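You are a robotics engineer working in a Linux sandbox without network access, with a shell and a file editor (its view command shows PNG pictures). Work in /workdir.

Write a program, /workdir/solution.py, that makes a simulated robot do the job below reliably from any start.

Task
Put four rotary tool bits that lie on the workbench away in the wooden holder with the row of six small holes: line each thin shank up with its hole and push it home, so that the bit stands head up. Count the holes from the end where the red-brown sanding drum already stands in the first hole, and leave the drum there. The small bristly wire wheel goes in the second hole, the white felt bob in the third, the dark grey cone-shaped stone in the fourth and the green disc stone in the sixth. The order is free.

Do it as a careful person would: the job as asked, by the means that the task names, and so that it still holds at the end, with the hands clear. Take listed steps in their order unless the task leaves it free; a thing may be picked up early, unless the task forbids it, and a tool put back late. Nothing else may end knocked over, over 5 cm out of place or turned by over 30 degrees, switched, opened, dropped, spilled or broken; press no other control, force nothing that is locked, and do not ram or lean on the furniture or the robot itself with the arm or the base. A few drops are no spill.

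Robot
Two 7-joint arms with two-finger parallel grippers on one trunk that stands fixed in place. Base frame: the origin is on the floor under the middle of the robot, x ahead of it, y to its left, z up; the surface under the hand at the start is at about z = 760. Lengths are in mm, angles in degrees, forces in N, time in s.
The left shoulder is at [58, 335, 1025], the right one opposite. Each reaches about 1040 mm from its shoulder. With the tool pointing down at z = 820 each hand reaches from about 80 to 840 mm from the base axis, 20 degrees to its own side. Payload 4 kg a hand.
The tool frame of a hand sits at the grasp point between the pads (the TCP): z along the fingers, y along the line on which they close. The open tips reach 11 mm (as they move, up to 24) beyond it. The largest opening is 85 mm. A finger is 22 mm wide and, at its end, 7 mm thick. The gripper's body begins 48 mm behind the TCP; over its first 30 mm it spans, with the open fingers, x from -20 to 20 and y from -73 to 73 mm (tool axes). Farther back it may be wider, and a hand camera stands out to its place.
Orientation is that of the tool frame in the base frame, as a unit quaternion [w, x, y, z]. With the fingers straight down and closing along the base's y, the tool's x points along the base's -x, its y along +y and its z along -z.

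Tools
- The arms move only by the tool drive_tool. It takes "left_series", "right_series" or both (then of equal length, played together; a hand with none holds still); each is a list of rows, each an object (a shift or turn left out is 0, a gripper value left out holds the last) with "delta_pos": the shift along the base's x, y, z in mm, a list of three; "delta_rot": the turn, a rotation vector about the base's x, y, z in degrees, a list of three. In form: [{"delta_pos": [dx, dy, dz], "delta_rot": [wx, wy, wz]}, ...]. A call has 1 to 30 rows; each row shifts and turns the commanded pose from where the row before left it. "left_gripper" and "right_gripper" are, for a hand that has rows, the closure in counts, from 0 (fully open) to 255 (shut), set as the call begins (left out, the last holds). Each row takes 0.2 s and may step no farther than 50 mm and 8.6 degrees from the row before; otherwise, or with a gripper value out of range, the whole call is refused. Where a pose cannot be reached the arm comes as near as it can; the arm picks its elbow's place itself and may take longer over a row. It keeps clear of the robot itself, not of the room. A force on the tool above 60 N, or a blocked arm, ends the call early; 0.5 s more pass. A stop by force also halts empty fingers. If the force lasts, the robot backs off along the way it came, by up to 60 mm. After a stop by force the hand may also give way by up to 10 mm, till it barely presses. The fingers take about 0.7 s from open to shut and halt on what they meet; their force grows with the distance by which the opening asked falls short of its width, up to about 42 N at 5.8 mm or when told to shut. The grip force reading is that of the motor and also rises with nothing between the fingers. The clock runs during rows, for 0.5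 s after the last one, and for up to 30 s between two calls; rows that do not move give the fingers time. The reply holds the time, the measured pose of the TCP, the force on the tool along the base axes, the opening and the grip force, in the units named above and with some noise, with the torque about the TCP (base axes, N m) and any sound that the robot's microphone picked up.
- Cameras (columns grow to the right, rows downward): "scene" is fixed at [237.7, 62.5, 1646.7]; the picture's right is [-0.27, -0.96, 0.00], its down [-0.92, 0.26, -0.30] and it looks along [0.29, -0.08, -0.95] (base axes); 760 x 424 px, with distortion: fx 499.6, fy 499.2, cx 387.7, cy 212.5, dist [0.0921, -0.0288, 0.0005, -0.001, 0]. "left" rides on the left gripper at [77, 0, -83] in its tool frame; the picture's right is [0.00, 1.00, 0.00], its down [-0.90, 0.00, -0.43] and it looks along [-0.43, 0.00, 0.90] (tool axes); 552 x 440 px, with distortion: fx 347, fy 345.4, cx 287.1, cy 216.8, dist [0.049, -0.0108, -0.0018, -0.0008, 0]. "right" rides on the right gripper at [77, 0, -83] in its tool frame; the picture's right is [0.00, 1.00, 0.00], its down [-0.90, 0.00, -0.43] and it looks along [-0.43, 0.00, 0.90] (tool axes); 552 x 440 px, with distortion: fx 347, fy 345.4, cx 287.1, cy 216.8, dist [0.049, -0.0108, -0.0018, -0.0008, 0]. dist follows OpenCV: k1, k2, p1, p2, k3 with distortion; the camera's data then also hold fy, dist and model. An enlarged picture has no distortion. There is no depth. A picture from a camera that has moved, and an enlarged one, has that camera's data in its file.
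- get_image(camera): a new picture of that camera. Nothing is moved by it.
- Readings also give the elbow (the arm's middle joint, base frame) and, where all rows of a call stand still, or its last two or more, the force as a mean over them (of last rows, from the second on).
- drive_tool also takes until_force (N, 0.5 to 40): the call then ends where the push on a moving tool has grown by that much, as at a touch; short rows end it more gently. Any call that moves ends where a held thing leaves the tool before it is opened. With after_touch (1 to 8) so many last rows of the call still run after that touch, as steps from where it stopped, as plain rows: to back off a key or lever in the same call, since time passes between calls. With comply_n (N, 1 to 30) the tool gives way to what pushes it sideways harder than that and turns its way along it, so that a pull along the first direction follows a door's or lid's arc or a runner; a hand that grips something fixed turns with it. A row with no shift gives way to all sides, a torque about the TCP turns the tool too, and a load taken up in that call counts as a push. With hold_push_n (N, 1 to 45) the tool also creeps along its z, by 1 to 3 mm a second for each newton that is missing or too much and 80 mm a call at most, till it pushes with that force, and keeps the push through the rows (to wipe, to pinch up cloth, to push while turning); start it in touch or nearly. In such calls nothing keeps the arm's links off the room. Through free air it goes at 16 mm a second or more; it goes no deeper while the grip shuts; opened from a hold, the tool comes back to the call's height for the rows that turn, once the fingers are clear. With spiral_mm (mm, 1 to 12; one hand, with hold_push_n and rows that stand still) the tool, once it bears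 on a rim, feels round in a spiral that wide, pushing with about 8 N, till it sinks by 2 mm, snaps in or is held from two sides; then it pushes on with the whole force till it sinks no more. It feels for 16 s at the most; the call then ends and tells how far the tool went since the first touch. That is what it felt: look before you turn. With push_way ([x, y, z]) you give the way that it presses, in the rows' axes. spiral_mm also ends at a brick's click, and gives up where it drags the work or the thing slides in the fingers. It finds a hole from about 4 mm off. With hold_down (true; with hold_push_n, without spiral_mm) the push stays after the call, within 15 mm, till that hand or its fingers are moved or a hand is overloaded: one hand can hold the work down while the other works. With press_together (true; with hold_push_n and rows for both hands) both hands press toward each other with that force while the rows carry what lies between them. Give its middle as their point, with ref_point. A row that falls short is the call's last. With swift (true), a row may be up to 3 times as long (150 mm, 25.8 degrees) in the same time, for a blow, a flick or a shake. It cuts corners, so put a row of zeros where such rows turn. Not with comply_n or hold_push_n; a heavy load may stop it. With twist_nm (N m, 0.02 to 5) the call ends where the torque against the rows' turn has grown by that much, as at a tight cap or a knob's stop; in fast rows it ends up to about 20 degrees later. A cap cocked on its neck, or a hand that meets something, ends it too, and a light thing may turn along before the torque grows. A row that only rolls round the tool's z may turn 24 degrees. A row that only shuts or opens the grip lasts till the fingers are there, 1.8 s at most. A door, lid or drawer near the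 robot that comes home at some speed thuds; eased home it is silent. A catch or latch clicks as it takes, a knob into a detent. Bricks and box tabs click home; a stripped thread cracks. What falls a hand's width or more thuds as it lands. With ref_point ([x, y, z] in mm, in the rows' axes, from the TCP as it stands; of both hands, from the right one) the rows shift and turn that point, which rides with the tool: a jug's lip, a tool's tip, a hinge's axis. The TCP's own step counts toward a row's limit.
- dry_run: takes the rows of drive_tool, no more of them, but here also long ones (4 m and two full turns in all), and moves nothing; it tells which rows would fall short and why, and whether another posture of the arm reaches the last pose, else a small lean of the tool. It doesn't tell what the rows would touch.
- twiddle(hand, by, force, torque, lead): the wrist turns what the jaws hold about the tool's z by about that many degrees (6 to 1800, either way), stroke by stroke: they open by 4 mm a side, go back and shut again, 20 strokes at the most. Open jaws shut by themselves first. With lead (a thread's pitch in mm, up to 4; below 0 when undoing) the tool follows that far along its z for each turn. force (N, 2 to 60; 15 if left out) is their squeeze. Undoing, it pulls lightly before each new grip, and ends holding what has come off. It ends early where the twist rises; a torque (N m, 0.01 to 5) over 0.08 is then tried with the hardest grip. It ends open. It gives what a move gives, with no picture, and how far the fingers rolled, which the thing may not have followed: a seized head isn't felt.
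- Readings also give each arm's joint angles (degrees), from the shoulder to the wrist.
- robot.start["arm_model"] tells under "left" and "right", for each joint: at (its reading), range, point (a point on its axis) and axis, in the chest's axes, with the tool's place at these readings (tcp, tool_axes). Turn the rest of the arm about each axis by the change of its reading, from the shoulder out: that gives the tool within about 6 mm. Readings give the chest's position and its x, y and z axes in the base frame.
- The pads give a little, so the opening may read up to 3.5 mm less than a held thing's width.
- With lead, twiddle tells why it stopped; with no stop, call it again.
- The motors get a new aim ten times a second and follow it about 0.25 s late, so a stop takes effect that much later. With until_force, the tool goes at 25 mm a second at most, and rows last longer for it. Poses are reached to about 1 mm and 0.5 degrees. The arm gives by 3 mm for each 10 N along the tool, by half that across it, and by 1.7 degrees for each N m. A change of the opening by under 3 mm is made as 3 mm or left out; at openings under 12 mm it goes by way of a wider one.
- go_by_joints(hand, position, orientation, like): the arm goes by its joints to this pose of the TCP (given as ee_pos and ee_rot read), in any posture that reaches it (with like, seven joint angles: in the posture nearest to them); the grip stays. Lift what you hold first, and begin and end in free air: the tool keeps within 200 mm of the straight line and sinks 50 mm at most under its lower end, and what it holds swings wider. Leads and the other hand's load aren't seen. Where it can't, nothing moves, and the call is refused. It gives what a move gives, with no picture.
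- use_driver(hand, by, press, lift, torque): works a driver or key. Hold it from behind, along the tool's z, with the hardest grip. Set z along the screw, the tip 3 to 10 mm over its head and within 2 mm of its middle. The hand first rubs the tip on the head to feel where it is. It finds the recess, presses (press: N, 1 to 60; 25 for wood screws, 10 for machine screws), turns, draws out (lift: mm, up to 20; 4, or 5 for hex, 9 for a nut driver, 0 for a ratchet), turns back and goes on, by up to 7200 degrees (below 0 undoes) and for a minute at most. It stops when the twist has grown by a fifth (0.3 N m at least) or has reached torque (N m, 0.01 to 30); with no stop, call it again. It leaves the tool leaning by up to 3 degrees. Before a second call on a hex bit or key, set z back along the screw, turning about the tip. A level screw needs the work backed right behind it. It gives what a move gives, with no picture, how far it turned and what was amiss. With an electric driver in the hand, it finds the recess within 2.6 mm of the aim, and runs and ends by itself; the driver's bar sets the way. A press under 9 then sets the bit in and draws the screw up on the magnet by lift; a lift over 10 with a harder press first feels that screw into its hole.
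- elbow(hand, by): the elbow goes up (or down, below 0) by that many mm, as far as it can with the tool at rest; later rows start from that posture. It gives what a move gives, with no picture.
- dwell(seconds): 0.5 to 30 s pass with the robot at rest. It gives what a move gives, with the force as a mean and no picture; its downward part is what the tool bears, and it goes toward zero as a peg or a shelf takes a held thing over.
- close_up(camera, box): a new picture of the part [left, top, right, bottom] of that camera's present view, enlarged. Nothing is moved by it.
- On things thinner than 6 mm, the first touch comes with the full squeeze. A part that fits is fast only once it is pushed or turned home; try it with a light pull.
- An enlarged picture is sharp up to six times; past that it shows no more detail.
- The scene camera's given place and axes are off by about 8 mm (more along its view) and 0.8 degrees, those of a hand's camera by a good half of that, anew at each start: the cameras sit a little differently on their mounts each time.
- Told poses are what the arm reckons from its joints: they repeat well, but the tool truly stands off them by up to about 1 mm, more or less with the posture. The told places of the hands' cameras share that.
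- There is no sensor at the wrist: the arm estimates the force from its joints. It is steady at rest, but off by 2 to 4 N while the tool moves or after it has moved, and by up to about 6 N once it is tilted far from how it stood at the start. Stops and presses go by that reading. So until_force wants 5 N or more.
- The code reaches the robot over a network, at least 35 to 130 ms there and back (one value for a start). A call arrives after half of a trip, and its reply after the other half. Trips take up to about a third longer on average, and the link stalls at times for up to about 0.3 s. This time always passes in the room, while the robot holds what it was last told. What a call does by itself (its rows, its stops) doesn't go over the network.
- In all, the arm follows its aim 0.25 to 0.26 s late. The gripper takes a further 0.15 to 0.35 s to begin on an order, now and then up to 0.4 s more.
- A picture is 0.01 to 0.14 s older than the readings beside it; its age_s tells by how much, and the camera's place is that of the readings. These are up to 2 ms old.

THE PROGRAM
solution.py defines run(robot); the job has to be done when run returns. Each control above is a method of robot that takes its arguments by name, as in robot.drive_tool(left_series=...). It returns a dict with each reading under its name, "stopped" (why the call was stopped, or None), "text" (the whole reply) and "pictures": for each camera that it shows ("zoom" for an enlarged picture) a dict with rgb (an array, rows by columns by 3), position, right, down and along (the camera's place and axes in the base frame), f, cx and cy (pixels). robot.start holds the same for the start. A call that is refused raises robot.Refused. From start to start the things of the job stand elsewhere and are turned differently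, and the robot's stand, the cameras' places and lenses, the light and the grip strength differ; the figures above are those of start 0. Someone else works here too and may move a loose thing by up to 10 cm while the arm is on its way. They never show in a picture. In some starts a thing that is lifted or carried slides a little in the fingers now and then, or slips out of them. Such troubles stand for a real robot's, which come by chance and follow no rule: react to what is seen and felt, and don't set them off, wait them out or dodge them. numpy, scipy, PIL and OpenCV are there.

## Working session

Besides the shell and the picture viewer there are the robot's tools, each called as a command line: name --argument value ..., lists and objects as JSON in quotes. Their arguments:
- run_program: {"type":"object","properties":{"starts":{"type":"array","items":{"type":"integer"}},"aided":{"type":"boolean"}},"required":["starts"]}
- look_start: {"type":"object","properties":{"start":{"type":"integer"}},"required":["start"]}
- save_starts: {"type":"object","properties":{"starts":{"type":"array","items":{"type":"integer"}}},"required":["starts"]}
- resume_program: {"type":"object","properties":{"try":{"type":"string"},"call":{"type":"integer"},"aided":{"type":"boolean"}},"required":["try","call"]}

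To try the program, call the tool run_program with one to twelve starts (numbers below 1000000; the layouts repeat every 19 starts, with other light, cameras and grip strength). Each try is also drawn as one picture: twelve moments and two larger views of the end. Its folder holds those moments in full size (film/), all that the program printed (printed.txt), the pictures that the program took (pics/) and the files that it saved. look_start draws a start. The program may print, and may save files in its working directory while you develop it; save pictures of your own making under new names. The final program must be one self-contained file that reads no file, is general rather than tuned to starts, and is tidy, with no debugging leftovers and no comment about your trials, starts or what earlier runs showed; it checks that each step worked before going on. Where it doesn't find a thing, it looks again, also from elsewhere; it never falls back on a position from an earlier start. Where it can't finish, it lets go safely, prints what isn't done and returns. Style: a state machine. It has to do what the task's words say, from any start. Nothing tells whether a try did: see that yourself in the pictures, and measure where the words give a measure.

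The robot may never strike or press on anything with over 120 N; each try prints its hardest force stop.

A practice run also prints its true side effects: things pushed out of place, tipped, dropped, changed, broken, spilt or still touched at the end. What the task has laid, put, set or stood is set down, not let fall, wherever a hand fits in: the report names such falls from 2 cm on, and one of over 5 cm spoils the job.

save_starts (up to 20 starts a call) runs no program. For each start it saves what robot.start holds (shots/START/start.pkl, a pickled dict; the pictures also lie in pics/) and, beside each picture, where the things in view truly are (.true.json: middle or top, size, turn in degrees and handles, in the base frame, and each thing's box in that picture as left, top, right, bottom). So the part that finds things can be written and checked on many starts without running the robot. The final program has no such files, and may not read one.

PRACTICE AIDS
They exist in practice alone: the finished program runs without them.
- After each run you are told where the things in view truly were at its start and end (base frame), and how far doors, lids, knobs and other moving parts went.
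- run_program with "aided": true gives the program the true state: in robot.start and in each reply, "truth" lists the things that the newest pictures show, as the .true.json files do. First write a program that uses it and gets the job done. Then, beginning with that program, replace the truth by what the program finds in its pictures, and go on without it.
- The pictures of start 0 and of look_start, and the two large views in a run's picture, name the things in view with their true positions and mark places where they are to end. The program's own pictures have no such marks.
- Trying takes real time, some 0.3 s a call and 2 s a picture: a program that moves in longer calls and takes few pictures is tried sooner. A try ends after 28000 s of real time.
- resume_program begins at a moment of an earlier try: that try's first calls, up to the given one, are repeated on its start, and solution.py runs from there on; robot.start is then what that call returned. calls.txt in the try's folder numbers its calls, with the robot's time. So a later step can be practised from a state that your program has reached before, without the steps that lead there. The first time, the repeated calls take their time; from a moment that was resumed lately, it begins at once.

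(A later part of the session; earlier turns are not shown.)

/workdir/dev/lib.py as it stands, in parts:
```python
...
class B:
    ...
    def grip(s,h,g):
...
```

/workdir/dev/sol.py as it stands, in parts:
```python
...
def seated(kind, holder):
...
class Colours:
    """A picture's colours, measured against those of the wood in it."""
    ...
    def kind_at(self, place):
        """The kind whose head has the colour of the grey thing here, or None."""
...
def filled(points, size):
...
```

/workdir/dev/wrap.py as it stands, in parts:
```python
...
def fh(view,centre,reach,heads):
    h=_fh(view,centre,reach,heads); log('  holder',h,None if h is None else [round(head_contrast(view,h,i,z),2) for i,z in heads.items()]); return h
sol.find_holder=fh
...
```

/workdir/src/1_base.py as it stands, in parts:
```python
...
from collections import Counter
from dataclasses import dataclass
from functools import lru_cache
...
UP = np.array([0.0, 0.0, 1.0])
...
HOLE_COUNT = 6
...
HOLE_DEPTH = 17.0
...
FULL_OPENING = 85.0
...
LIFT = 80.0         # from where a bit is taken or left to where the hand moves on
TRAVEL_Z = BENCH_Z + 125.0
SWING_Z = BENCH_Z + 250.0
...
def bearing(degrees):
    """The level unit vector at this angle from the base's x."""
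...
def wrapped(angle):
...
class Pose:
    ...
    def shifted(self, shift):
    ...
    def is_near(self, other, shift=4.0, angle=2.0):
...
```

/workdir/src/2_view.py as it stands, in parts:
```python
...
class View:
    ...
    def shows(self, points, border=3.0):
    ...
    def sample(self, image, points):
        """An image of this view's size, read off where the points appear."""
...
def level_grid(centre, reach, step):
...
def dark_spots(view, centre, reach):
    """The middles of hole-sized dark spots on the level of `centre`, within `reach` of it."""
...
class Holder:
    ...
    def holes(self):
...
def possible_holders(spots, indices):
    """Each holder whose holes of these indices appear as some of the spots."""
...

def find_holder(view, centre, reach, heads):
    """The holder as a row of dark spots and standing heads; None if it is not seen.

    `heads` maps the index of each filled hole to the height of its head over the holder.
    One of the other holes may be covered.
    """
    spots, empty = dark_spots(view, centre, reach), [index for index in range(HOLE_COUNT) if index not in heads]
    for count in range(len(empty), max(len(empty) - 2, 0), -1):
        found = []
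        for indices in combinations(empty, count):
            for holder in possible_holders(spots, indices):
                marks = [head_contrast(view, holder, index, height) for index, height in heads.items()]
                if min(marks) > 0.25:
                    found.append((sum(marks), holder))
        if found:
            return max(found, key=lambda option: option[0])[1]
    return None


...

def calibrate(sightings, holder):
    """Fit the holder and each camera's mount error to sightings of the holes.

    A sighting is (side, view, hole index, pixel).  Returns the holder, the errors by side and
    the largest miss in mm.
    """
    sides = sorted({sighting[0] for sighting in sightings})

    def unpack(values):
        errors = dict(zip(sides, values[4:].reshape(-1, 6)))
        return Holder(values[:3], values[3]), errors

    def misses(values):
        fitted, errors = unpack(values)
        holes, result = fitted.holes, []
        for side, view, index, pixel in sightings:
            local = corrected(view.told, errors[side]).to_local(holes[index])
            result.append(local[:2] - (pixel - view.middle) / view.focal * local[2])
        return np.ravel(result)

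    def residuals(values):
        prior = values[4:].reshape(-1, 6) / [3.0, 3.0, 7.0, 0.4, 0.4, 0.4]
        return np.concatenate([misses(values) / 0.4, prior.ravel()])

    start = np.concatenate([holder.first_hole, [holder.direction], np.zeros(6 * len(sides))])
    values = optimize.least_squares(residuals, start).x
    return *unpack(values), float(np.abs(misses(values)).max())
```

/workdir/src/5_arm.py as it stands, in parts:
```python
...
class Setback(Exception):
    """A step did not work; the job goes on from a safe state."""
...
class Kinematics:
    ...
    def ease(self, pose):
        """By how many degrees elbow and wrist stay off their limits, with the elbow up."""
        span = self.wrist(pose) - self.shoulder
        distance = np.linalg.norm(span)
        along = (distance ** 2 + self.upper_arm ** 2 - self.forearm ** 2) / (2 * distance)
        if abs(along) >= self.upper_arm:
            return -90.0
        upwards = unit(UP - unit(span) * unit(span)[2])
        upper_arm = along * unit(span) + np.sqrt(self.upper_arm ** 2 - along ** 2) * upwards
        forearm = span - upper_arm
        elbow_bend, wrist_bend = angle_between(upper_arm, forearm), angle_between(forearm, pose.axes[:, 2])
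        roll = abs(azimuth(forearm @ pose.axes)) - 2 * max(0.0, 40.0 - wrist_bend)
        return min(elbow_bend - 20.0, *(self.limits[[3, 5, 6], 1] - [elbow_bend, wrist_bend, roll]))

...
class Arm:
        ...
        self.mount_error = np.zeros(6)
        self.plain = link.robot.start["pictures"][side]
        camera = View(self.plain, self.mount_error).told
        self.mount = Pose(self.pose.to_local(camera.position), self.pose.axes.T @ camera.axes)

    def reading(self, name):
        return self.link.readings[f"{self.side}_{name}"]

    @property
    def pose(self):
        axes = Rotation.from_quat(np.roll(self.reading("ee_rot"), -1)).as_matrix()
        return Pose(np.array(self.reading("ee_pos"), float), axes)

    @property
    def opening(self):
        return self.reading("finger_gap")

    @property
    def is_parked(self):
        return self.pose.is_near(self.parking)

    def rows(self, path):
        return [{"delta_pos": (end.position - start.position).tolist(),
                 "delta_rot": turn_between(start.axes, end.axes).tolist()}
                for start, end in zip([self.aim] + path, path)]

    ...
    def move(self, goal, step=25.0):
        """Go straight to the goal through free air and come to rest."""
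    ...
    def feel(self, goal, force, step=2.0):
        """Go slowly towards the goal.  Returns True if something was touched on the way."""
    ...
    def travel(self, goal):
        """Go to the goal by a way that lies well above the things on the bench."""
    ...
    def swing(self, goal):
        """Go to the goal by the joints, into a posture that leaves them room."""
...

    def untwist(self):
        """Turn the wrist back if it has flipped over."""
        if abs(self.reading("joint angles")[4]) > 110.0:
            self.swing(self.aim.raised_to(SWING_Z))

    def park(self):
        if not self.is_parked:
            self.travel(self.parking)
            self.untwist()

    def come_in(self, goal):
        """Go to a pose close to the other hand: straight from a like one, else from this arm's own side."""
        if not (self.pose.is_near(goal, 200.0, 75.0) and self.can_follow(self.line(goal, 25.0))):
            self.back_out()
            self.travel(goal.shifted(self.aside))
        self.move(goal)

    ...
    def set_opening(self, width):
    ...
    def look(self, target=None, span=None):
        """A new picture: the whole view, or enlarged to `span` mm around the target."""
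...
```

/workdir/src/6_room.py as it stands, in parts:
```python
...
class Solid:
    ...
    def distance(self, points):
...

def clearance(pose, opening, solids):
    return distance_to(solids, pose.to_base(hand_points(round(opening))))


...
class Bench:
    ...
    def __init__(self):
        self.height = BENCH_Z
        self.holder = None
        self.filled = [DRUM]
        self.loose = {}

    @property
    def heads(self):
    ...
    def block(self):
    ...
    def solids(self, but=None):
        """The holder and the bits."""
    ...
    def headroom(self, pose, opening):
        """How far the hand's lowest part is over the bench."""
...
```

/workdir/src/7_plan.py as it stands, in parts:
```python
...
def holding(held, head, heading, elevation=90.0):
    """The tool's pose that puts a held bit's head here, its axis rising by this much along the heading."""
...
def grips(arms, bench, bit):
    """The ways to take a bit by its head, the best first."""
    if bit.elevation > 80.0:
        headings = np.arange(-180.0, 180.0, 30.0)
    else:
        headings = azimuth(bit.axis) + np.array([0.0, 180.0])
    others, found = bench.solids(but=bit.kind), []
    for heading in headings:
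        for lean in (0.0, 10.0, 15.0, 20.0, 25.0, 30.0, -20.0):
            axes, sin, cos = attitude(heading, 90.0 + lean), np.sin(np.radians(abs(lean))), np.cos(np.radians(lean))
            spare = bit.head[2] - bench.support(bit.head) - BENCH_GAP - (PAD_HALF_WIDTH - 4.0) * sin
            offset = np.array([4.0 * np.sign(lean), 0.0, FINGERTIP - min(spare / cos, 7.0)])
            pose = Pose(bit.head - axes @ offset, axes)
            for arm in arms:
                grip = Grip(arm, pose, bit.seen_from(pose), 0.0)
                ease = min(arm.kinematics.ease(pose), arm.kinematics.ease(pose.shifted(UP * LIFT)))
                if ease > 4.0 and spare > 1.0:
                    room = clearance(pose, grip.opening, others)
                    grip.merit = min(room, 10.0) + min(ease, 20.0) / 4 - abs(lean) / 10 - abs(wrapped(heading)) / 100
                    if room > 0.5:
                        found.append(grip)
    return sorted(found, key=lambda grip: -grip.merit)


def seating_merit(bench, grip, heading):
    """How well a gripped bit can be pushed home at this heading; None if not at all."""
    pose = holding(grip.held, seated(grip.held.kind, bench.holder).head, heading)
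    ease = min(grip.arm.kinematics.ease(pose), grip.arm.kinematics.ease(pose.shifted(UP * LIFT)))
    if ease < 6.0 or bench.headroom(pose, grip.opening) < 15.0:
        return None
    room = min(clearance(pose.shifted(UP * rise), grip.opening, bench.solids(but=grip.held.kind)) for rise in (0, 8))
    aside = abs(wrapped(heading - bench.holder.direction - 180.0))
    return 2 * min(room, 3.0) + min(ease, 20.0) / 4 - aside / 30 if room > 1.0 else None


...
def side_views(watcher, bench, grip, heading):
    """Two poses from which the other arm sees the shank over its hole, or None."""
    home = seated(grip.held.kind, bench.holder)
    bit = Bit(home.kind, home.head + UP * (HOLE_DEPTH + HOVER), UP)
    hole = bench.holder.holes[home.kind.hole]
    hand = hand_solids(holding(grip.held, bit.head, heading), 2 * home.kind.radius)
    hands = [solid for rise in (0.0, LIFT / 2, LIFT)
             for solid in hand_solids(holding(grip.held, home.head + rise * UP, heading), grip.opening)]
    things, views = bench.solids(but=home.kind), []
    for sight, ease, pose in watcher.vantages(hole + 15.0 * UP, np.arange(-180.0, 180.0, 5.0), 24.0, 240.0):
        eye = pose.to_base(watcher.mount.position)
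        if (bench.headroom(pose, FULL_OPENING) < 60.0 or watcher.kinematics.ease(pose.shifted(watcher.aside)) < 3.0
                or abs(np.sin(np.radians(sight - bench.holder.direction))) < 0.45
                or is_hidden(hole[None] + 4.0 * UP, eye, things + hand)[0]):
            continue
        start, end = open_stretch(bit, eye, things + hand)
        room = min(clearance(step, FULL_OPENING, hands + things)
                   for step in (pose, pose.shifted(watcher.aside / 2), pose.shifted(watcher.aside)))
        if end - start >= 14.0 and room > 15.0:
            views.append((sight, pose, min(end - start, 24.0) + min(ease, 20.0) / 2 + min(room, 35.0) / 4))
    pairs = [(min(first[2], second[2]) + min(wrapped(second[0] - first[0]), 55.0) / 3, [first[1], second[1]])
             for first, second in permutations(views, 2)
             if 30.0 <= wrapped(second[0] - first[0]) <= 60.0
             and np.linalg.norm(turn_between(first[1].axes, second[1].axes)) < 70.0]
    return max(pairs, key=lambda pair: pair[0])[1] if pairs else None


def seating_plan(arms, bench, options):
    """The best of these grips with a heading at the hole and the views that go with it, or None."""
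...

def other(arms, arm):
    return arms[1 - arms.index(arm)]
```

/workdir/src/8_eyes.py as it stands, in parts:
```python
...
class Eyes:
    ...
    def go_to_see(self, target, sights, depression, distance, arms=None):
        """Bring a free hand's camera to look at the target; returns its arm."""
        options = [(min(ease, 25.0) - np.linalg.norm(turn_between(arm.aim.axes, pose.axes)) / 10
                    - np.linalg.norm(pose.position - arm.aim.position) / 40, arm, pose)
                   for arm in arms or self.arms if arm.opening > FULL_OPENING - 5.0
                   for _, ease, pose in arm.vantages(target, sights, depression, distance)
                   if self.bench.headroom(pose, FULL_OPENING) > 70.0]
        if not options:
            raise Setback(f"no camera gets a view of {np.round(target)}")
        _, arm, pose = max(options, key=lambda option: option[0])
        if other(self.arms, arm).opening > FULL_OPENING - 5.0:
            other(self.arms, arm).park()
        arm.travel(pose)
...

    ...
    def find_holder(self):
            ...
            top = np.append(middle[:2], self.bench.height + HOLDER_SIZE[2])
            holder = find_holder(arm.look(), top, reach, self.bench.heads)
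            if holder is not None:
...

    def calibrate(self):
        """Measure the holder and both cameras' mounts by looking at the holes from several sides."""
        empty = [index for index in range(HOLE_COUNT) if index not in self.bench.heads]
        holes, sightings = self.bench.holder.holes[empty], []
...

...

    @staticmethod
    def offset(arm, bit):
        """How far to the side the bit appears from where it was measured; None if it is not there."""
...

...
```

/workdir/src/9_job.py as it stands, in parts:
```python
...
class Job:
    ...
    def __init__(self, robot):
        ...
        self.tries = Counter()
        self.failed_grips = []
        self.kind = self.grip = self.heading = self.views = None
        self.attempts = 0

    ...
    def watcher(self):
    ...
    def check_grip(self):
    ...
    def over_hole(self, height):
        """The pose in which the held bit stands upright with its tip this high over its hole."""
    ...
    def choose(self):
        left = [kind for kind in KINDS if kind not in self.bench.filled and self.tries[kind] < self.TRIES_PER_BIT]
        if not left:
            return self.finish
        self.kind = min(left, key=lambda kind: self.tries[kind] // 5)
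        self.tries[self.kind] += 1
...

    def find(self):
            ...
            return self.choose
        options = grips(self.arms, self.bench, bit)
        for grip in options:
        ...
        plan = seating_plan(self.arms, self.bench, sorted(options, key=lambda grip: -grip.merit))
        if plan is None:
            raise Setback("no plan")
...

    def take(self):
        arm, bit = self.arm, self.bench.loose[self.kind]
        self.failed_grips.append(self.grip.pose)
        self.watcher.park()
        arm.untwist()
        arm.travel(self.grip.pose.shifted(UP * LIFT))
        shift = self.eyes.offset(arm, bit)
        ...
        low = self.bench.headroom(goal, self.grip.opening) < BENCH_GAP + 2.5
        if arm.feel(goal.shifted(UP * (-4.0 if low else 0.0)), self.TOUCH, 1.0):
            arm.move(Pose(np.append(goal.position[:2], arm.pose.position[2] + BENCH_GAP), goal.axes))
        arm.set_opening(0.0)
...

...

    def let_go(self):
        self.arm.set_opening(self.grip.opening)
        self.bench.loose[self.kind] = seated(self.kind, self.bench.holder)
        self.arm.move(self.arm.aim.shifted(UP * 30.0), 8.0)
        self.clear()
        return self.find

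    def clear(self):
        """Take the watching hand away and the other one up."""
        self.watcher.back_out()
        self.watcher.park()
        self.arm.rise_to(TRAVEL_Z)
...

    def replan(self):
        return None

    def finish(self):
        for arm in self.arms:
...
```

View /workdir/runs/016_start0/film.png

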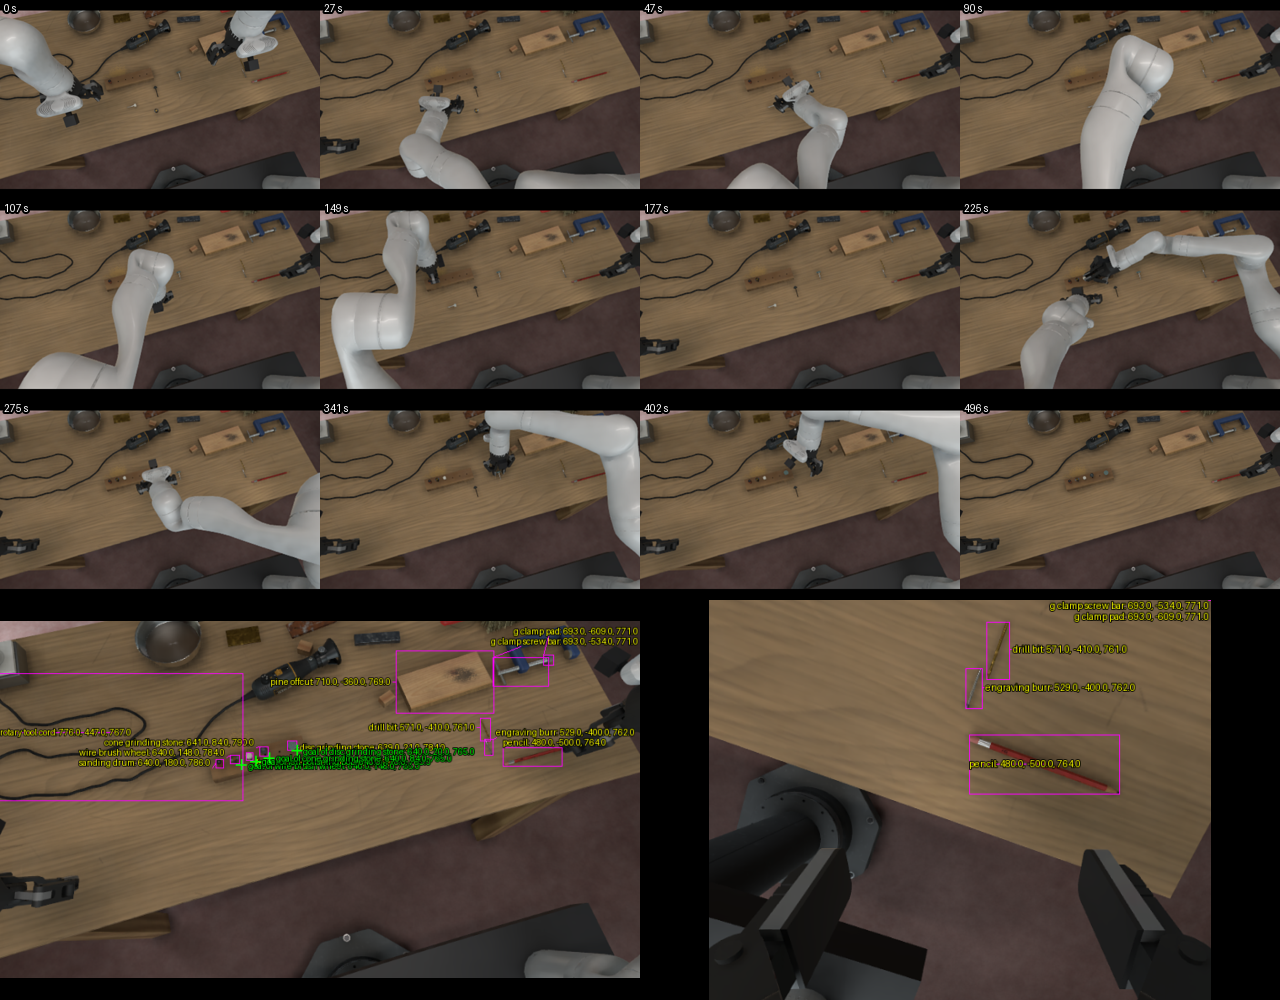

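```bash
cd /workdir && cat runs/016_start0/log.txt | grep -v close_up | cut -c1-200 | sed -n '/== take wire/,$p' | head -150
```

```text
== take wire wheel 
68 t72.2 drive l 5 {} [ 438.6    8.1 1009.7] [-150.   99.] gap 85.3 F [-0.9 -0.5  0.5] J [  37   26  -13   81 -164  -72  -84]  
69 t89.8 go_by l 0 {'hand': 'left'} [ 439.2    8.5 1009.9] [-150.  100.] gap 85.3 F [ 0.9 -0.1  1.7] J [ 59  26  20  82   1  71 109]  
71 t94.4 drive l 20 {} [463.8  25.2 896.1] [-0. 90.] gap 85.3 F [ 0.1 -0.2  2.1] J [ 67  41  51  89 -34  65  -9]  
72 t96.5 elbow l 0 {'hand': 'left', 'by': 300.0} [464.   25.2 896.3] [-0. 89.] gap 85.3 F [-0.3 -0.9  1.7] J [ 46  34  14  88  -9  58 -30]  
  offset [ 0.47 -0.02 -0.  ] 0.91 0.00
74 t98.0 drive l 1 {'left_gripper': 162} [464.2  25.2 896.1] [-0. 90.] gap 30.9 F [ 0.1 -0.8  2.2] J [ 46  35  14  88  -9  59 -29]  
75 t99.2 drive l 3 {} [464.2  25.2 860.1] [-0. 90.] gap 30.9 F [-0.8  0.1  2.5] J [ 45  38  13  90 -10  53 -29]  
76 t101.7 drive l 10 {'until_force': 6.0} [464.   25.3 819.6] [-0. 90.] gap 30.9 F [0.1 0.2 2.6] J [ 44  41  12  92 -10  48 -28]  
77 t103.5 drive l 6 {'until_force': 6.0} [464.   25.3 815.7] [-0. 90.] gap 30.9 F [ 0.2 -1.   2.1] J [ 44  41  12  92 -11  47 -28]  
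78 t104.8 drive l 1 {'left_gripper': 255} [464.   25.4 815.7] [-0. 90.] gap 18.4 F [ 0.1 -0.8  2.2] J [ 44  41  12  92 -10  47 -28]  
79 t106.4 drive l 5 {} [464.3  25.7 845.9] [-0. 90.] gap 18.4 F [-0.9 -0.1  1.4] J [ 45  39  12  91 -10  51 -29]  
== carry wire wheel 
80 t107.4 drive l 2 {} [463.8  24.8 885.4] [-0. 90.] gap 18.4 F [-0.5  0.1  1.8] J [ 45  36  13  88  -9  57 -30]  
82 t110.6 drive l 13 {} [640.5 147.3 901.3] [90. 90.] gap 18.4 F [0.  0.3 1.2] J [ 32  50  34  62 -26  75 -91]  
83 t112.2 elbow l 0 {'hand': 'left', 'by': 300.0} [640.6 147.5 901. ] [90. 90.] gap 18.4 F [ 0.9 -0.1  0.8] J [  24   48   15   61  -11   72 -100]  
85 t117.8 drive r 25 {} [525.1  17.6 919.7] [-175.  119.] gap 85.3 F [-2.1  0.7 -1.2] J [  9  50 -68  97  81  69  84]  
86 t119.8 drive r 7 {} [526.9 136.1 858.6] [-175.  120.] gap 85.3 F [-2.2 -0.3 -0.3] J [ 27  61 -60  80  86  71  82]  
88 t122.6 drive l 11 {'until_force': 6.0} [640.9 147.6 847.7] [90. 90.] gap 18.4 F [0.5 1.1 1.1] J [  24   51   13   65  -11   65 -101]  
89 t123.5 drive l 2 {} [640.5 147.8 848. ] [90. 90.] gap 18.4 F [1.1 0.9 0.9] J [  24   51   13   66  -11   65 -101]  
== line_up wire wheel 
92 t126.3 drive r 9 {} [588.3  52.3 908.4] [-120.  145.] gap 85.3 F [-1.1 -2.  -0.4] J [-16  61 -65 107 134  16 102]  
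  seen dhead [ 1.17 -1.    0.02] dtip [ 1.37 -1.4   0.02] tip [ 1.2  -1.25 10.92] tilt 0.7 plain [0.58, 0.6]
94 t127.8 drive l 2 {} [639.3 148.2 848. ] [90. 89.] gap 18.4 F [-0.5 -0.2  1.7] J [  24   51   13   65  -10   66 -101]  
97 t130.6 drive r 9 {} [526.4 136.7 858.4] [-175.  119.] gap 85.3 F [-2.2  0.2 -0.1] J [ 27  61 -60  80  85  71  82]  
  seen dhead [0.04 0.13 0.  ] dtip [0.11 0.24 0.  ] tip [-0.27  0.03 11.  ] tilt 0.4 plain [0.61, 0.55]
99 t132.0 drive l 2 {} [639.4 148.4 848.2] [90. 90.] gap 18.4 F [-1.  -0.5  1.2] J [  23   51   13   65  -11   66 -101]  
== push_home wire wheel tip [-0.33 -0.44 11.  ]
100 t136.9 drive l 22 {'until_force': 6.0} [640.1 148.8 820.6] [90. 90.] gap 18.4 F [ 0.2 -0.4  2.3] J [  23   53   13   66  -11   62 -100] stopped in row 22 (left hand): the force on the tool changed
101 t138.9 drive l 7 {'until_force': 12.0} [640.4 148.7 820.5] [90. 90.] gap 18.4 F [-2.7  0.6 11.4] J [  23   53   13   66  -11   62 -100]  
== let_go wire wheel tip [  0.6   -0.21 -16.7 ]
102 t140.5 drive l 1 {'left_gripper': 162} [640.2 148.8 820.5] [90. 90.] gap 31.3 F [ 0.1 -0.3  1.7] J [  23   53   13   66  -11   62 -100]  
103 t142.1 drive l 5 {} [640.  148.3 844.5] [90. 90.] gap 31.3 F [0.1 0.4 1.9] J [  23   51   13   65  -11   65 -100]  
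104 t143.8 drive r 6 {} [526.8  15.7 918.9] [-175.  119.] gap 85.3 F [-1.6 -0.8  0.2] J [  9  49 -66  97  81  67  84]  
106 t149.4 drive r 25 {} [ 430.5 -430.3 1009.7] [20. 75.] gap 85.3 F [-1.3  0.7  0.7] J [-82  16 -70 109   8  53  29]  
107 t150.4 drive l 2 {} [639.6 148.2 885.7] [90. 90.] gap 31.3 F [-1.1 -0.6  1. ] J [  24   48   14   62  -10   71 -101]  
108 t152.0 drive l 1 {'left_gripper': 0} [639.9 148.1 884.6] [90. 90.] gap 85.3 F [-0.4 -1.   1.6] J [  24   49   14   62  -10   70 -101]  
== find wire wheel 
110 t153.8 drive l 6 {} [622.4 119.1 930.7] [60. 67.] gap 85.3 F [ 0.4 -1.1  1.2] J [ 41  46  18  65  11  70 -92]  
111 t154.7 elbow l 0 {'hand': 'left', 'by': 300.0} [622.3 119.  930.7] [60. 67.] gap 85.3 F [ 1.3 -1.1  1.8] J [ 41  46  18  65  11  70 -92]  
  fit wire wheel 1 [641.23 148.47 802.57] az 100 el 72 ['0.92 0.49']
115 t157.3 drive l 6 {} [535.5  89.2 885.4] [30. 44.] gap 85.3 F [-0.6 -1.9  1.9] J [  73   42   33  105   43   36 -114]  
116 t158.9 elbow l 0 {'hand': 'left', 'by': 300.0} [535.8  89.5 885.4] [30. 44.] gap 85.3 F [ 1.1 -0.7  1. ] J [  58   39   10  105   60   46 -127]  
117 t159.9 drive l 2 {} [535.2  89.6 863.6] [30. 44.] gap 85.3 F [ 0.6 -0.8  1.7] J [  59   41   11  105   61   44 -130]  
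  fit wire wheel 2 [641.19 148.4  802.63] az 45 el 86 ['0.91 0.42', '0.91 0.12']
## the wire wheel stands in hole 2
== find felt bob 
119 t161.7 drive l 1 {} [535.1  89.2 885.6] [30. 44.] gap 85.3 F [ 0.4 -1.   0.9] J [  58   39   11  105   59   46 -127]  
121 t162.9 drive l 2 {} [500.1  86.8 900. ] [30. 51.] gap 85.3 F [ 2.  -0.6  1.1] J [  55   33    6  106   51   47 -118]  
  fit felt bob 1 [520.65 103.91 780.57] az -89 el -4 ['0.85 0.56']
125 t168.5 drive l 21 {} [506.  111.3 914.2] [150. 115.] gap 85.3 F [-0.5 -1.4  0.5] J [  36   20   14  115  -21   22 -156]  
126 t169.4 elbow l 0 {'hand': 'left', 'by': 300.0} [505.8 111.1 913.9] [150. 114.] gap 85.3 F [-0.6 -1.4  0.5] J [  36   21   14  115  -21   22 -156]  
  fit felt bob 2 [521.26 104.34 764.96] az -90 el -1 ['0.90 0.65', '0.89 0.72']
== take felt bob 
129 t177.3 drive l 25 {} [ 429.2  430.8 1010.7] [-20.  75.] gap 85.3 F [ 0.4 -0.1  0.8] J [-39   6 -16 110 -11  54  48]  
131 t181.7 drive r 17 {} [521.6 100.  884.9] [-89. 115.] gap 85.3 F [ 0.6 -0.2 -0.3] J [  23   44  -17   79  -12   45 -116]  
132 t182.7 drive r 2 {} [521.8  99.6 868.8] [-89. 115.] gap 85.3 F [ 1.  -0.9 -1.3] J [  23   46  -18   80  -12   42 -115]  
  offset [-0.  -0.4 -0. ] 0.88 0.63
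134 t184.4 drive r 1 {'right_gripper': 180} [521.8  99.6 868.9] [-89. 115.] gap 25.2 F [ 0.9 -0.7 -1.2] J [  23   46  -18   80  -12   42 -115]  
135 t185.6 drive r 3 {} [522.1  99.  833.4] [-89. 115.] gap 25.2 F [ 0.  -0.8 -1. ] J [  22   49  -19   82  -11   38 -114]  
136 t188.3 drive r 11 {'until_force': 6.0} [521.3  98.7 793. ] [-89. 115.] gap 25.2 F [0.4 0.4 0.3] J [  22   52  -19   83  -12   33 -112]  
137 t190.9 drive r 10 {'until_force': 6.0} [522.   98.8 786.2] [-89. 115.] gap 25.2 F [-0.7 -0.8  4.1] J [  22   53  -19   83  -12   32 -112]  
138 t192.4 drive r 1 {'right_gripper': 255} [522.1  99.3 786.6] [-89. 115.] gap 11.6 F [-0.2 -0.7  3.8] J [  22   53  -19   83  -12   32 -112]  
139 t194.0 drive r 5 {} [521.8  98.3 814.4] [-89. 115.] gap 11.6 F [ 1.  -0.2 -0.8] J [  22   50  -18   83  -12   35 -113]  
== carry felt bob 
140 t195.2 drive r 3 {} [521.7  98.1 885.7] [-89. 115.] gap 11.6 F [-0.3  0.4 -0.8] J [  22   44  -19   79  -11   44 -116]  
142 t202.0 drive r 30 {} [635.7  95.  885.7] [90. 33.] gap 11.6 F [ 1.1 -2.3  0. ] J [-11  78 -72  70  20  38  66]  
143 t202.9 drive r 2 {} [639.7  95.2 885.5] [90. 25.] gap 11.6 F [ 0.7 -2.  -1.4] J [-14  85 -77  71  19  36  73]  
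145 t208.6 drive l 25 {} [582.8 329.1 976.5] [120. 146.] gap 85.3 F [-1.3 -1.9 -2.5] J [-34  34  -6 102 -62  63 -52]  
146 t210.6 drive l 7 {} [582.9 210.1 916.3] [120. 146.] gap 85.3 F [-0.9 -2.3 -3.4] J [-24  38 -13 113 -80  46 -39]  
148 t213.4 drive r 11 {'until_force': 6.0} [638.9  95.6 832.9] [90. 25.] gap 11.6 F [-0.3 -2.1 -1.5] J [-14  90 -76  70  20  34  76]  
149 t214.4 drive r 2 {} [638.9  95.4 833.2] [90. 25.] gap 11.6 F [-0.1 -2.4 -1.5] J [-14  90 -76  70  20  34  76]  
== line_up felt bob 
152 t217.1 drive l 8 {} [530.3 134.2 867.2] [170. 119.] gap 85.3 F [-0.1  0.3 -0.9] J [  37   27   13  120 -154   -6  -43]  
  seen dhead [0.69 0.53 0.  ] dtip [0.24 1.14 0.01] tip [-1.74  1.63  9.82] tilt 1.4 plain [0.62, 0.66]
154 t218.4 drive r 2 {} [640.4  95.  834.9] [89. 26.] gap 11.6 F [ 1.  -2.4 -2. ] J [-14  89 -75  71  21  33  75]  
== push_home felt bob tip [ 0.54  0.53 11.3 ]
155 t223.6 drive r 22 {'until_force': 6.0} [639.8  95.  805.7] [90. 26.] gap 11.6 F [ 0.4 -2.1  0.7] J [-13  92 -75  69  21  34  78] stopped in row 22 (right hand): the force on the tool changed by as
156 t225.3 drive r 6 {'until_force': 12.0} [640.   94.9 805.5] [90. 26.] gap 11.6 F [-1.5 -3.3  6.9] J [-13  92 -75  69  21  34  78]  
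== let_go felt bob tip [ -0.09   0.59 -18.02]
157 t226.9 drive r 1 {'right_gripper': 180} [640.   94.8 805.5] [90. 26.] gap 25.2 F [ 0.  -2.3  0.1] J [-13  92 -75  69  21  34  78]  
158 t228.5 drive r 5 {} [639.5  95.  831. ] [90. 26.] gap 25.2 F [ 0.8 -1.2 -1.1] J [-13  89 -75  70  20  34  76]  
159 t230.2 drive l 6 {} [529.8 253.9 927.5] [170. 119.] gap 85.3 F [ 0.4 -1.2  1.4] J [  -8   17  -21  122 -155  -14  -22]  
161 t236.0 drive l 25 {} [ 429.4  429.5 1011. ] [-20.  75.] gap 85.3 F [ 0.6 -0.2  0.3] J [ -80   13  -67  109 -175  -53 -147]  
162 t247.1 go_by l 0 {'hand': 'left'} [ 430.2  429.5 1010.3] [-20.  75.] gap 85.3 F [ 0.1 -0.4  0.7] J [-86  26 -86 109  24  57  13]  
163 t248.2 drive r 3 {} [640.1  94.7 885.4] [90. 26.] gap 25.2 F [ 0.9 -1.3 -1.6] J [-14  84 -76  71  19  36  72]  
164 t249.8 drive r 1 {'right_gripper': 0} [639.9  94.9 885.2] [90. 26.] gap 85.3 F [ 0.7 -1.4 -1.7] J [-14  84 -76  71  19  36  72]  
== find felt bob 
166 t251.5 drive r 5 {} [638.3 102.1 920.6] [90. 51.] gap 85.3 F [ 0.9 -1.6 -1.1] J [  1  65 -59  58  22  53  53]  
  fit felt bob 1 [640.69 115.55 802.62] az 125 el -84 ['0.92 0.38']
170 t254.9 drive r 9 {} [543.3  60.1 885.6] [30. 44.] gap 85.3 F [-2.7 -0.8 -1.8] J [ 53  35  14 114 -12 -14  -2]  
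171 t255.7 elbow r 0 {'hand': 'right', 'by': 300.0} [543.1  60.5 885.2] [30. 44.] gap 85.3 F [-2.4 -0.9 -1.8] J [ 53  35  14 114 -12 -14  -2]  
172 t256.8 drive r 2 {} [542.6  60.  863.8] [30. 44.] gap 85.3 F [-2.2 -0.8 -1. ] J [ 53  38  13 115 -12 -16  -3]  
  fit felt bob 2 [641.11 115.7  801.05] az -155 el 80 ['0.90 0.38', '0.90 0.19']
## the felt bob stands in hole 3
== find cone stone 
174 t258.6 drive r 1 {} [542.4  60.6 885.4] [30. 44.] gap 85.3 F [-2.  -1.  -1.3] J [ 54  35  15 114 -13 -13  -2]  
176 t259.8 drive r 3 {} [556.5  -8.3 899.4] [30. 51.] gap 85.3 F [-2.1 -0.7 -1. ] J [ 38  30   5 113  -5  -1   0]  
  fit cone stone 1 [571.46  -0.78 780.53] az 0 el 2 ['0.82 0.59']
180 t265.0 drive r 9 {} [499.4  43.5 884.8] [-30.  30.] gap 85.3 F [-3.3 -0.4  0.1] J [  72   54    8   85 -120  -69   46]  
181 t266.1 drive r 3 {} [499.6  43.1 848.2] [-30.  29.] gap 85.3 F [-4.1 -0.3 -1.1] J [  72   58    8   85 -120  -67   42]  
  fit cone stone 2 [572.37  -0.59 768.45] az 0 el 10 ['0.84 0.68', '0.83 0.68']
== take cone stone 
183 t270.3 drive r 7 {} [ 499.6   43.4 1009.7] [-30.  30.] gap 85.3 F [-2.7  0.7 -0.8] J [  71   43    6   81 -122  -77   59]  
## take: go_by_joints was refused: it found no way there; nothing moved
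== recover cone stone 
186 t272.2 drive r 6 {} [627.8 101.3 901.3] [ 0. 52.] gap 85.3 F [-2.3 -0.6 -0.1] J [  43   48  -11   75 -123  -45   93]  
  holder Holder(first_hole=array([641.27, 179.36, 782.6 ]), direction=-90.22667876613647) [0.67, 0.31, 0.93]
== find cone stone 
189 t274.1 drive r 5 {} [558.8   2.1 888. ] [ 0. 51.] gap 85.3 F [-2.5  0.  -0.7] J [  44   36   -5  103 -110  -32   74]  
  fit cone stone 1 [570.9   -1.16 780.56] az 0 el 1 ['0.82 0.59']
193 t276.8 drive r 6 {} [499.5  42.6 885.5] [-30.  30.] gap 85.3 F [-2.9  1.   0. ] J [  72   54    7   85 -120  -69   46]  
194 t277.9 drive r 3 {} [499.   42.8 847.8] [-30.  29.] gap 85.3 F [-2.6 -0.2 -0.2] J [  72   58    7   85 -119  -68   42]  
  fit cone stone 2 [571.9   -0.8  768.51] az -1 el 8 ['0.85 0.68', '0.82 0.69']
== take cone stone 
196 t282.1 drive r 7 {} [ 499.2   42.6 1011.2] [-30.  29.] gap 85.3 F [-3.   0.9 -0.4] J [  71   42    5   81 -122  -78   59]  
## take: go_by_joints was refused: it found no way there; nothing moved
== recover cone stone 
199 t284.1 drive r 6 {} [628.  101.6 902.4] [-0. 52.] gap 85.3 F [-2.9 -0.5 -1. ] J [  43   48  -12   75 -123  -45   94]  
  holder Holder(first_hole=array([640.96, 179.41, 782.6 ]), direction=-90.22249175619562) [0.66, 0.29, 0.96]
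== find cone stone 
202 t286.0 drive r 5 {} [558.6   1.5 888.5] [ 0. 51.] gap 85.3 F [-3.   0.1 -0.9] J [  44   36   -5  103 -110  -32   74]  
  fit cone stone 1 [570.96  -0.7  780.52] az 0 el 1 ['0.83 0.58']
206 t288.6 drive r 6 {} [499.   43.5 885.6] [-30.  30.] gap 85.3 F [-2.9  1.2 -0.1] J [  72   54    6   85 -120  -70   45]  
207 t289.8 drive r 3 {} [499.   42.6 848. ] [-30.  29.] gap 85.3 F [-2.3  0.5 -0.1] J [  71   58    6   85 -119  -68   42]  
  fit cone stone 2 [572.43  -0.55 768.68] az 0 el 9 ['0.84 0.68', '0.82 0.69']
== take cone stone 
209 t293.8 drive r 7 {} [ 498.5   42.6 1010.9] [-30.  30.] gap 85.3 F [-3.4  1.3 -0.3] J [  70   42    5   81 -122  -78   59]  
## take: go_by_joints was refused: it found no way there; nothing moved
== recover cone stone 
212 t295.8 drive r 6 {} [627.5 101.1 902.4] [-0. 52.] gap 85.3 F [-2.1  0.4 -0.5] J [  43   48  -12   75 -122  -45   93]  
  holder Holder(first_hole=array([641.43, 179.42, 782.6 ]), direction=-90.34808630621315) [0.64, 0.32, 0.93]
== find cone stone 
215 t297.7 drive r 5 {} [558.9   0.9 888.7] [ 0. 51.] gap 85.3 F [-2.3  0.4 -1.2] J [  43   36   -6  104 -109  -32   73]  
  fit cone stone 1 [570.99  -0.59 780.56] az 0 el 1 ['0.82 0.58']
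219 t300.2 drive r 6 {} [499.3  43.7 885.5] [-30.  30.] gap 85.3 F [-3.1 -0.3 -1.4] J [  71   54    6   85 -119  -70   45]  
220 t301.4 drive r 3 {} [499.4  43.3 848. ] [-30.  30.] gap 85.3 F [-2.8  0.6 -0.7] J [  71   58    6   85 -118  -68   41]  
  fit cone stone 2 [572.06  -0.47 769.02] az 0 el 9 ['0.85 0.66', '0.82 0.69']
== take cone stone 
222 t305.6 drive r 7 {} [ 499.1   43.  1010.7] [-30.  30.] gap 85.3 F [-3.5  0.6 -0.4] J [  70   42    4   81 -121  -78   58]  
## take: go_by_joints was refused: it found no way there; nothing moved
== recover cone stone 
225 t307.6 drive r 6 {} [626.9 101.  902. ] [-0. 51.] gap 85.3 F [-2.9 -0.1 -0.3] J [  43   48  -12   76 -121  -45   92]  
  holder Holder(first_hole=array([641.36, 179.45, 782.6 ]), direction=-90.22525922098676) [0.68, 0.34, 0.94]
== find cone stone 
228 t309.4 drive r 5 {} [558.1   2.3 888.9] [-0. 52.] gap 85.3 F [-2.6 -0.5 -1.6] J [  42   36   -7  103 -109  -33   74]  
  fit cone stone 1 [571.12  -0.44 780.51] az 0 el 1 ['0.82 0.58']
232 t312.1 drive r 6 {} [498.9  43.9 884.8] [-30.  30.] gap 85.3 F [-3.1  0.2 -1. ] J [  70   54    5   85 -118  -70   45]  
233 t313.6 drive r 3 {} [499.3  42.8 846.9] [-30.  30.] gap 85.3 F [-3.3  0.3  0.4] J [  70   58    5   85 -118  -69   41]  
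  fit cone stone 2 [572.04  -0.49 769.25] az 0 el 10 ['0.83 0.68', '0.83 0.68']
```

```bash
cd /workdir && python - <<'EOF'
def sub(path, old, new, count=1):
    s=open(path).read(); assert s.count(old)>=1, (path, old[:60]); open(path,'w').write(s.replace(old,new,count))
# arm
s=open('src/5_arm.py').read()
a=s.index('    def untwist'); b=s.index('    def come_in')
s=s[:a]+'''    def park(self):
        if not self.is_parked:
            self.travel(self.parking)
        if self.is_flipped:
            with suppress(Setback):
                self.swing(self.parking)

'''+s[b:]
s=s.replace('''    def rows(self, path):''','''    @property
    def is_flipped(self):
        """Whether the wrist has turned over, which leaves its joints other ranges than planned with."""
        return abs(self.reading("joint angles")[4]) > 100.0

    @property
    def is_free(self):
        return self.opening > FULL_OPENING - 5.0

    def rows(self, path):''')
s=s.replace('''        return min(elbow_bend - 20.0, *(self.limits[[3, 5, 6], 1] - [elbow_bend, wrist_bend, roll]))''',
'''        to_limits = self.limits[[3, 5, 6], 1] - [elbow_bend, wrist_bend, roll]
        return min(elbow_bend - 20.0, 7.0 + wrist_bend / 2, *to_limits)''')
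s=s.replace('stay off their limits, with the elbow up','stay off their limits and off straight, with the elbow up')
open('src/5_arm.py','w').write(s)
sub('src/1_base.py','from dataclasses','from contextlib import suppress\nfrom dataclasses')

# heads by kind
s=open('src/2_view.py').read()
a=s.index('def find_holder'); b=s.index('def calibrate')
s=s[:a]+'''def find_holder(view, centre, reach, standing):
    """The holder as a row of dark spots and the heads of the bits that stand in it; None if it is
    not seen.  One of the other holes may be covered."""
    spots, empty = dark_spots(view, centre, reach), empty_holes(standing)
    for count in range(len(empty), max(len(empty) - 2, 0), -1):
        found = []
        for indices in combinations(empty, count):
            for holder in possible_holders(spots, indices):
                marks = [head_contrast(view, holder, kind) for kind in standing]
                if min(marks) > 0.25:
                    found.append((sum(marks), holder))
        if found:
            return max(found, key=lambda option: option[0])[1]
    return None


def empty_holes(standing):
    return sorted(set(range(HOLE_COUNT)) - {kind.hole for kind in standing})


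def head_contrast(view, holder, kind):
    """How much the place of a standing head differs in colour from the holder's wood."""
    head = holder.holes[kind.hole] + kind.seated_height * UP + 0.7 * kind.radius * bearing(np.arange(0, 360, 10))
    if not view.shows(head).all():
        return 0.0
    sideways = bearing(holder.direction + 90.0)
    wood = np.concatenate([holder.holes + 17.0 * sideways, holder.holes - 17.0 * sideways])
    difference = view.sample(view.log, head) - np.median(view.sample(view.log, wood), axis=0)
    return float(np.minimum(np.abs(difference).max(axis=-1), 1.0).mean())


'''+s[b:]
open('src/2_view.py','w').write(s)
sub('dev/wrap.py','[round(head_contrast(view,h,i,z),2) for i,z in heads.items()]','[round(head_contrast(view,h,k),2) for k in heads]')

s=open('src/6_room.py').read()
a=s.index('    @property\n    def heads'); b=s.index('    @property\n    def block')
s=s[:a]+s[b:]
s=s.replace('''        self.loose = {}
''','''        self.loose = {}
        self.failed = []
''')
s+='''
    def doubt(self, pose):
        """How much merit a pose loses because ones like it have gone with setbacks."""
        return 4.0 * sum(pose.is_near(failed, 15.0, 12.0) for failed in self.failed)
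'''
open('src/6_room.py','w').write(s)

s=open('src/7_plan.py').read()
s=s.replace('''                    grip.merit = min(room, 10.0) + min(ease, 20.0) / 4 - abs(lean) / 10 - abs(wrapped(heading)) / 100
''','''                    grip.merit = (min(room, 10.0) + min(ease, 20.0) / 4 - abs(lean) / 10
                                  - abs(wrapped(heading)) / 100 - bench.doubt(pose))
''')
s=s.replace("- aside / 30 if room","- aside / 30 - bench.doubt(pose) if room")
s=s.replace('''            views.append((sight, pose, min(end - start, 24.0) + min(ease, 20.0) / 2 + min(room, 35.0) / 4))
''','''            merit = min(end - start, 24.0) + min(ease, 20.0) / 2 + min(room, 35.0) / 4 - bench.doubt(pose)
            views.append((sight, pose, merit))
''')
s=s.replace('''def other(arms''','''def layings(bench, grip, spot):
    """The poses that put a gripped bit on the bench at this spot, those that lay it flat first."""
    kind = grip.held.kind
    for slope in (kind.slope, 25.0, 40.0, 55.0, 70.0):
        head = spot + UP * max(kind.lying_height, kind.reach * np.sin(np.radians(slope)))
        for direction in sorted(np.arange(-180.0, 180.0, 30.0), key=abs):
            for heading, elevation in ((direction, slope), (direction + 180.0, 180.0 - slope)):
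                pose = holding(grip.held, head, heading, elevation)
                ease = min(grip.arm.kinematics.ease(pose), grip.arm.kinematics.ease(pose.shifted(UP * LIFT)))
                if (ease > 6.0 and bench.headroom(pose, grip.opening) > -2.0 and pose.axes[2, 2] < -0.7
                        and clearance(pose, grip.opening, bench.solids(but=kind)) > 5.0):
                    yield pose


def other(arms''')
open('src/7_plan.py','w').write(s)

s=open('src/8_eyes.py').read()
s=s.replace("if arm.opening > FULL_OPENING - 5.0","if arm.is_free").replace("other(self.arms, arm).opening > FULL_OPENING - 5.0","other(self.arms, arm).is_free")
s=s.replace("top, reach, self.bench.heads)","top, reach, self.bench.filled)")
s=s.replace("[index for index in range(HOLE_COUNT) if index not in self.bench.heads]","empty_holes(self.bench.filled)")
s=s.replace('''    @staticmethod
    def offset''','''    def bare_spot(self):
        """The place in front of the holder with the barest bench around it."""
        middle = np.array([self.bench.holder.middle[0] - 130.0, self.bench.holder.middle[1], self.bench.height])
        colours = Colours(self.go_to_see(middle, self.TOWARDS_BENCH, 88.0, 330.0).look())
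        grid = level_grid(middle, 160.0, 2.0)
        tints = colours.view.sample(colours.tints, grid)
        marks = np.abs(tints[..., 0] - cv2.GaussianBlur(tints[..., 0], (0, 0), 8.0)) + np.abs(tints[..., 1])
        marks[~colours.view.shows(grid) | (self.bench.block.distance(grid) < 10.0)] = 2.0
        clutter = ndimage.maximum_filter(cv2.GaussianBlur(marks, (0, 0), 1.0), 45, mode="constant", cval=2.0)
        clutter += np.linalg.norm(grid - middle, axis=-1) / 2000.0
        return grid[np.unravel_index(clutter.argmin(), clutter.shape)]

    def missing(self):
        """Those of the bits put away whose heads are not seen over their holes."""
        self.find_holder()
        arm, missing = self.go_to_see(self.bench.holder.middle, self.ALL_ROUND, 88.0, 230.0), []
        for kind in self.bench.filled[1:]:
            head = seated(kind, self.bench.holder).head
            if Colours(arm.look(head, 110.0)).kind_at(head) is not kind:
                missing.append(kind)
        return missing

    @staticmethod
    def offset''')
open('src/8_eyes.py','w').write(s)

s=open('src/9_job.py').read()
a=s.index('        options = grips('); b=s.index('        if plan is None:')
s=s[:a]+'''        plan = seating_plan(self.arms, self.bench, grips(self.arms, self.bench, bit))
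'''+s[b:]
s=s.replace("        self.failed_grips = []\n","")
s=s.replace("        self.failed_grips.append(self.grip.pose)\n","")
s=s.replace("        arm.untwist()\n","        if arm.is_flipped:\n            arm.park()\n")
s=s.replace('''        if arm.feel(goal.shifted(UP * (-4.0 if low else 0.0)), self.TOUCH, 1.0):
''','''        if arm.feel(goal.shifted(UP * (-4.0 if low else 0.0)), self.TOUCH, 1.0) or low:
''')
a=s.index('    def replan'); b=s.index('    def finish')
s=s[:a]+'''    def step_aside(self):
        self.arm.travel(self.arm.parking.shifted(UP * (TRAVEL_Z + 30.0 - SWING_Z)))
        self.check_grip()

    def replan(self):
        self.tries[self.kind] += 1
        self.bench.failed += [self.over_hole(-HOLE_DEPTH), *self.views]
        self.step_aside()
        self.eyes.find_holder()
        plan = seating_plan(self.arms, self.bench, [self.grip])
        if plan is None or self.tries[self.kind] % 3 == 0 or self.tries[self.kind] > self.TRIES_PER_BIT:
            return self.set_down
        self.watcher.park()
        _, self.heading, self.views = plan
        return self.carry

    def set_down(self):
        self.step_aside()
        pose = next(layings(self.bench, self.grip, self.eyes.bare_spot()), None)
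        if pose is None:
            raise Setback(f"the {self.kind.name} cannot be laid down")
        self.watcher.park()
        self.arm.travel(pose.shifted(UP * LIFT))
        self.check_grip()
        self.arm.feel(pose.shifted(-4.0 * UP), self.TOUCH, 3.0)
        self.release()
        return self.choose

'''+s[b:]
a=s.index('    def let_go'); b=s.index('    def clear')
s=s[:a]+'''    def let_go(self):
        self.release()
        return self.find

    def release(self):
        self.arm.set_opening(self.grip.opening)
        self.bench.loose[self.kind] = self.carried
        self.arm.move(self.arm.aim.shifted(UP * 30.0), 8.0)
        self.clear()

'''+s[b:]
s=s.replace('''        if not left:
            return self.finish
''','''        if not left:
            return self.inspect
''')
s=s.replace('''    def finish(self):''','''    def inspect(self):
        missing = [kind for kind in self.eyes.missing() if self.tries[kind] < self.TRIES_PER_BIT]
        for kind in missing:
            self.bench.filled.remove(kind)
            self.bench.loose[kind] = seated(kind, self.bench.holder)
        return self.choose if missing else self.finish

    def finish(self):''')
open('src/9_job.py','w').write(s)
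EOF
bash dev/build.sh; cd dev; python t7.py > /tmp/t7.txt; grep -c "NO PLAN" /tmp/t7.txt; head -12 /tmp/t7.txt
```

```text
0
0 wire wheel left [ 0. 90.] [-0.  0. 17.] ins [90. 90.] room 13.7 [([-175.0, 120.0], 27, 24), ([-120.0, 146.0], 24, 28)] 1.3s
0 felt bob right [-90. 115.] [ 4.  -0.  21.2] ins [90. 25.] room 3.7 [([120.0, 146.0], 32, 39), ([170.0, 130.0], 16, 10)] 1.0s
0 cone stone right [  0. 100.] [ 4.    0.   17.99] ins [90. 19.] room 8.9 [([120.0, 146.0], 31, 38), ([155.0, 130.0], 14, 15)] 0.9s
0 disc stone right [  0. 100.] [ 4.  0. 17.] ins [90. 24.] room 2.6 [([120.0, 146.0], 30, 35), ([150.0, 130.0], 13, 14)] 0.8s
1 wire wheel left [ 0. 90.] [-0.  0. 17.] ins [90. 90.] room 13.7 [([-120.0, 146.0], 22, 24), ([-60.0, 120.0], 21, 23)] 1.9s
1 felt bob right [-90. 115.] [ 4.  -0.  21.2] ins [90. 25.] room 3.7 [([60.0, 120.0], 26, 22), ([120.0, 146.0], 21, 27)] 1.2s
1 cone stone right [  0. 100.] [ 4.    0.   17.99] ins [90. 19.] room 8.9 [([60.0, 120.0], 24, 23), ([120.0, 146.0], 21, 25)] 1.0s
1 disc stone right [  0. 100.] [ 4.  0. 17.] ins [90. 24.] room 2.6 [([60.0, 120.0], 18, 22), ([120.0, 146.0], 23, 23)] 1.0s
2 wire wheel left [ 0. 90.] [-0.  0. 17.] ins [90. 90.] room 13.7 [([-175.0, 120.0], 24, 22), ([-120.0, 146.0], 26, 30)] 1.4s
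2 felt bob right [-90. 115.] [ 4.  -0.  21.2] ins [90. 25.] room 3.7 [([120.0, 146.0], 30, 37), ([170.0, 130.0], 17, 11)] 1.0s
2 cone stone right [  0. 100.] [ 4.    0.   17.99] ins [90. 19.] room 8.9 [([120.0, 146.0], 30, 36), ([170.0, 130.0], 17, 12)] 0.9s
2 disc stone right [  0. 100.] [ 4.  0. 17.] ins [90. 24.] room 2.6 [([120.0, 146.0], 28, 33), ([165.0, 146.0], 22, 11)] 0.8s
```

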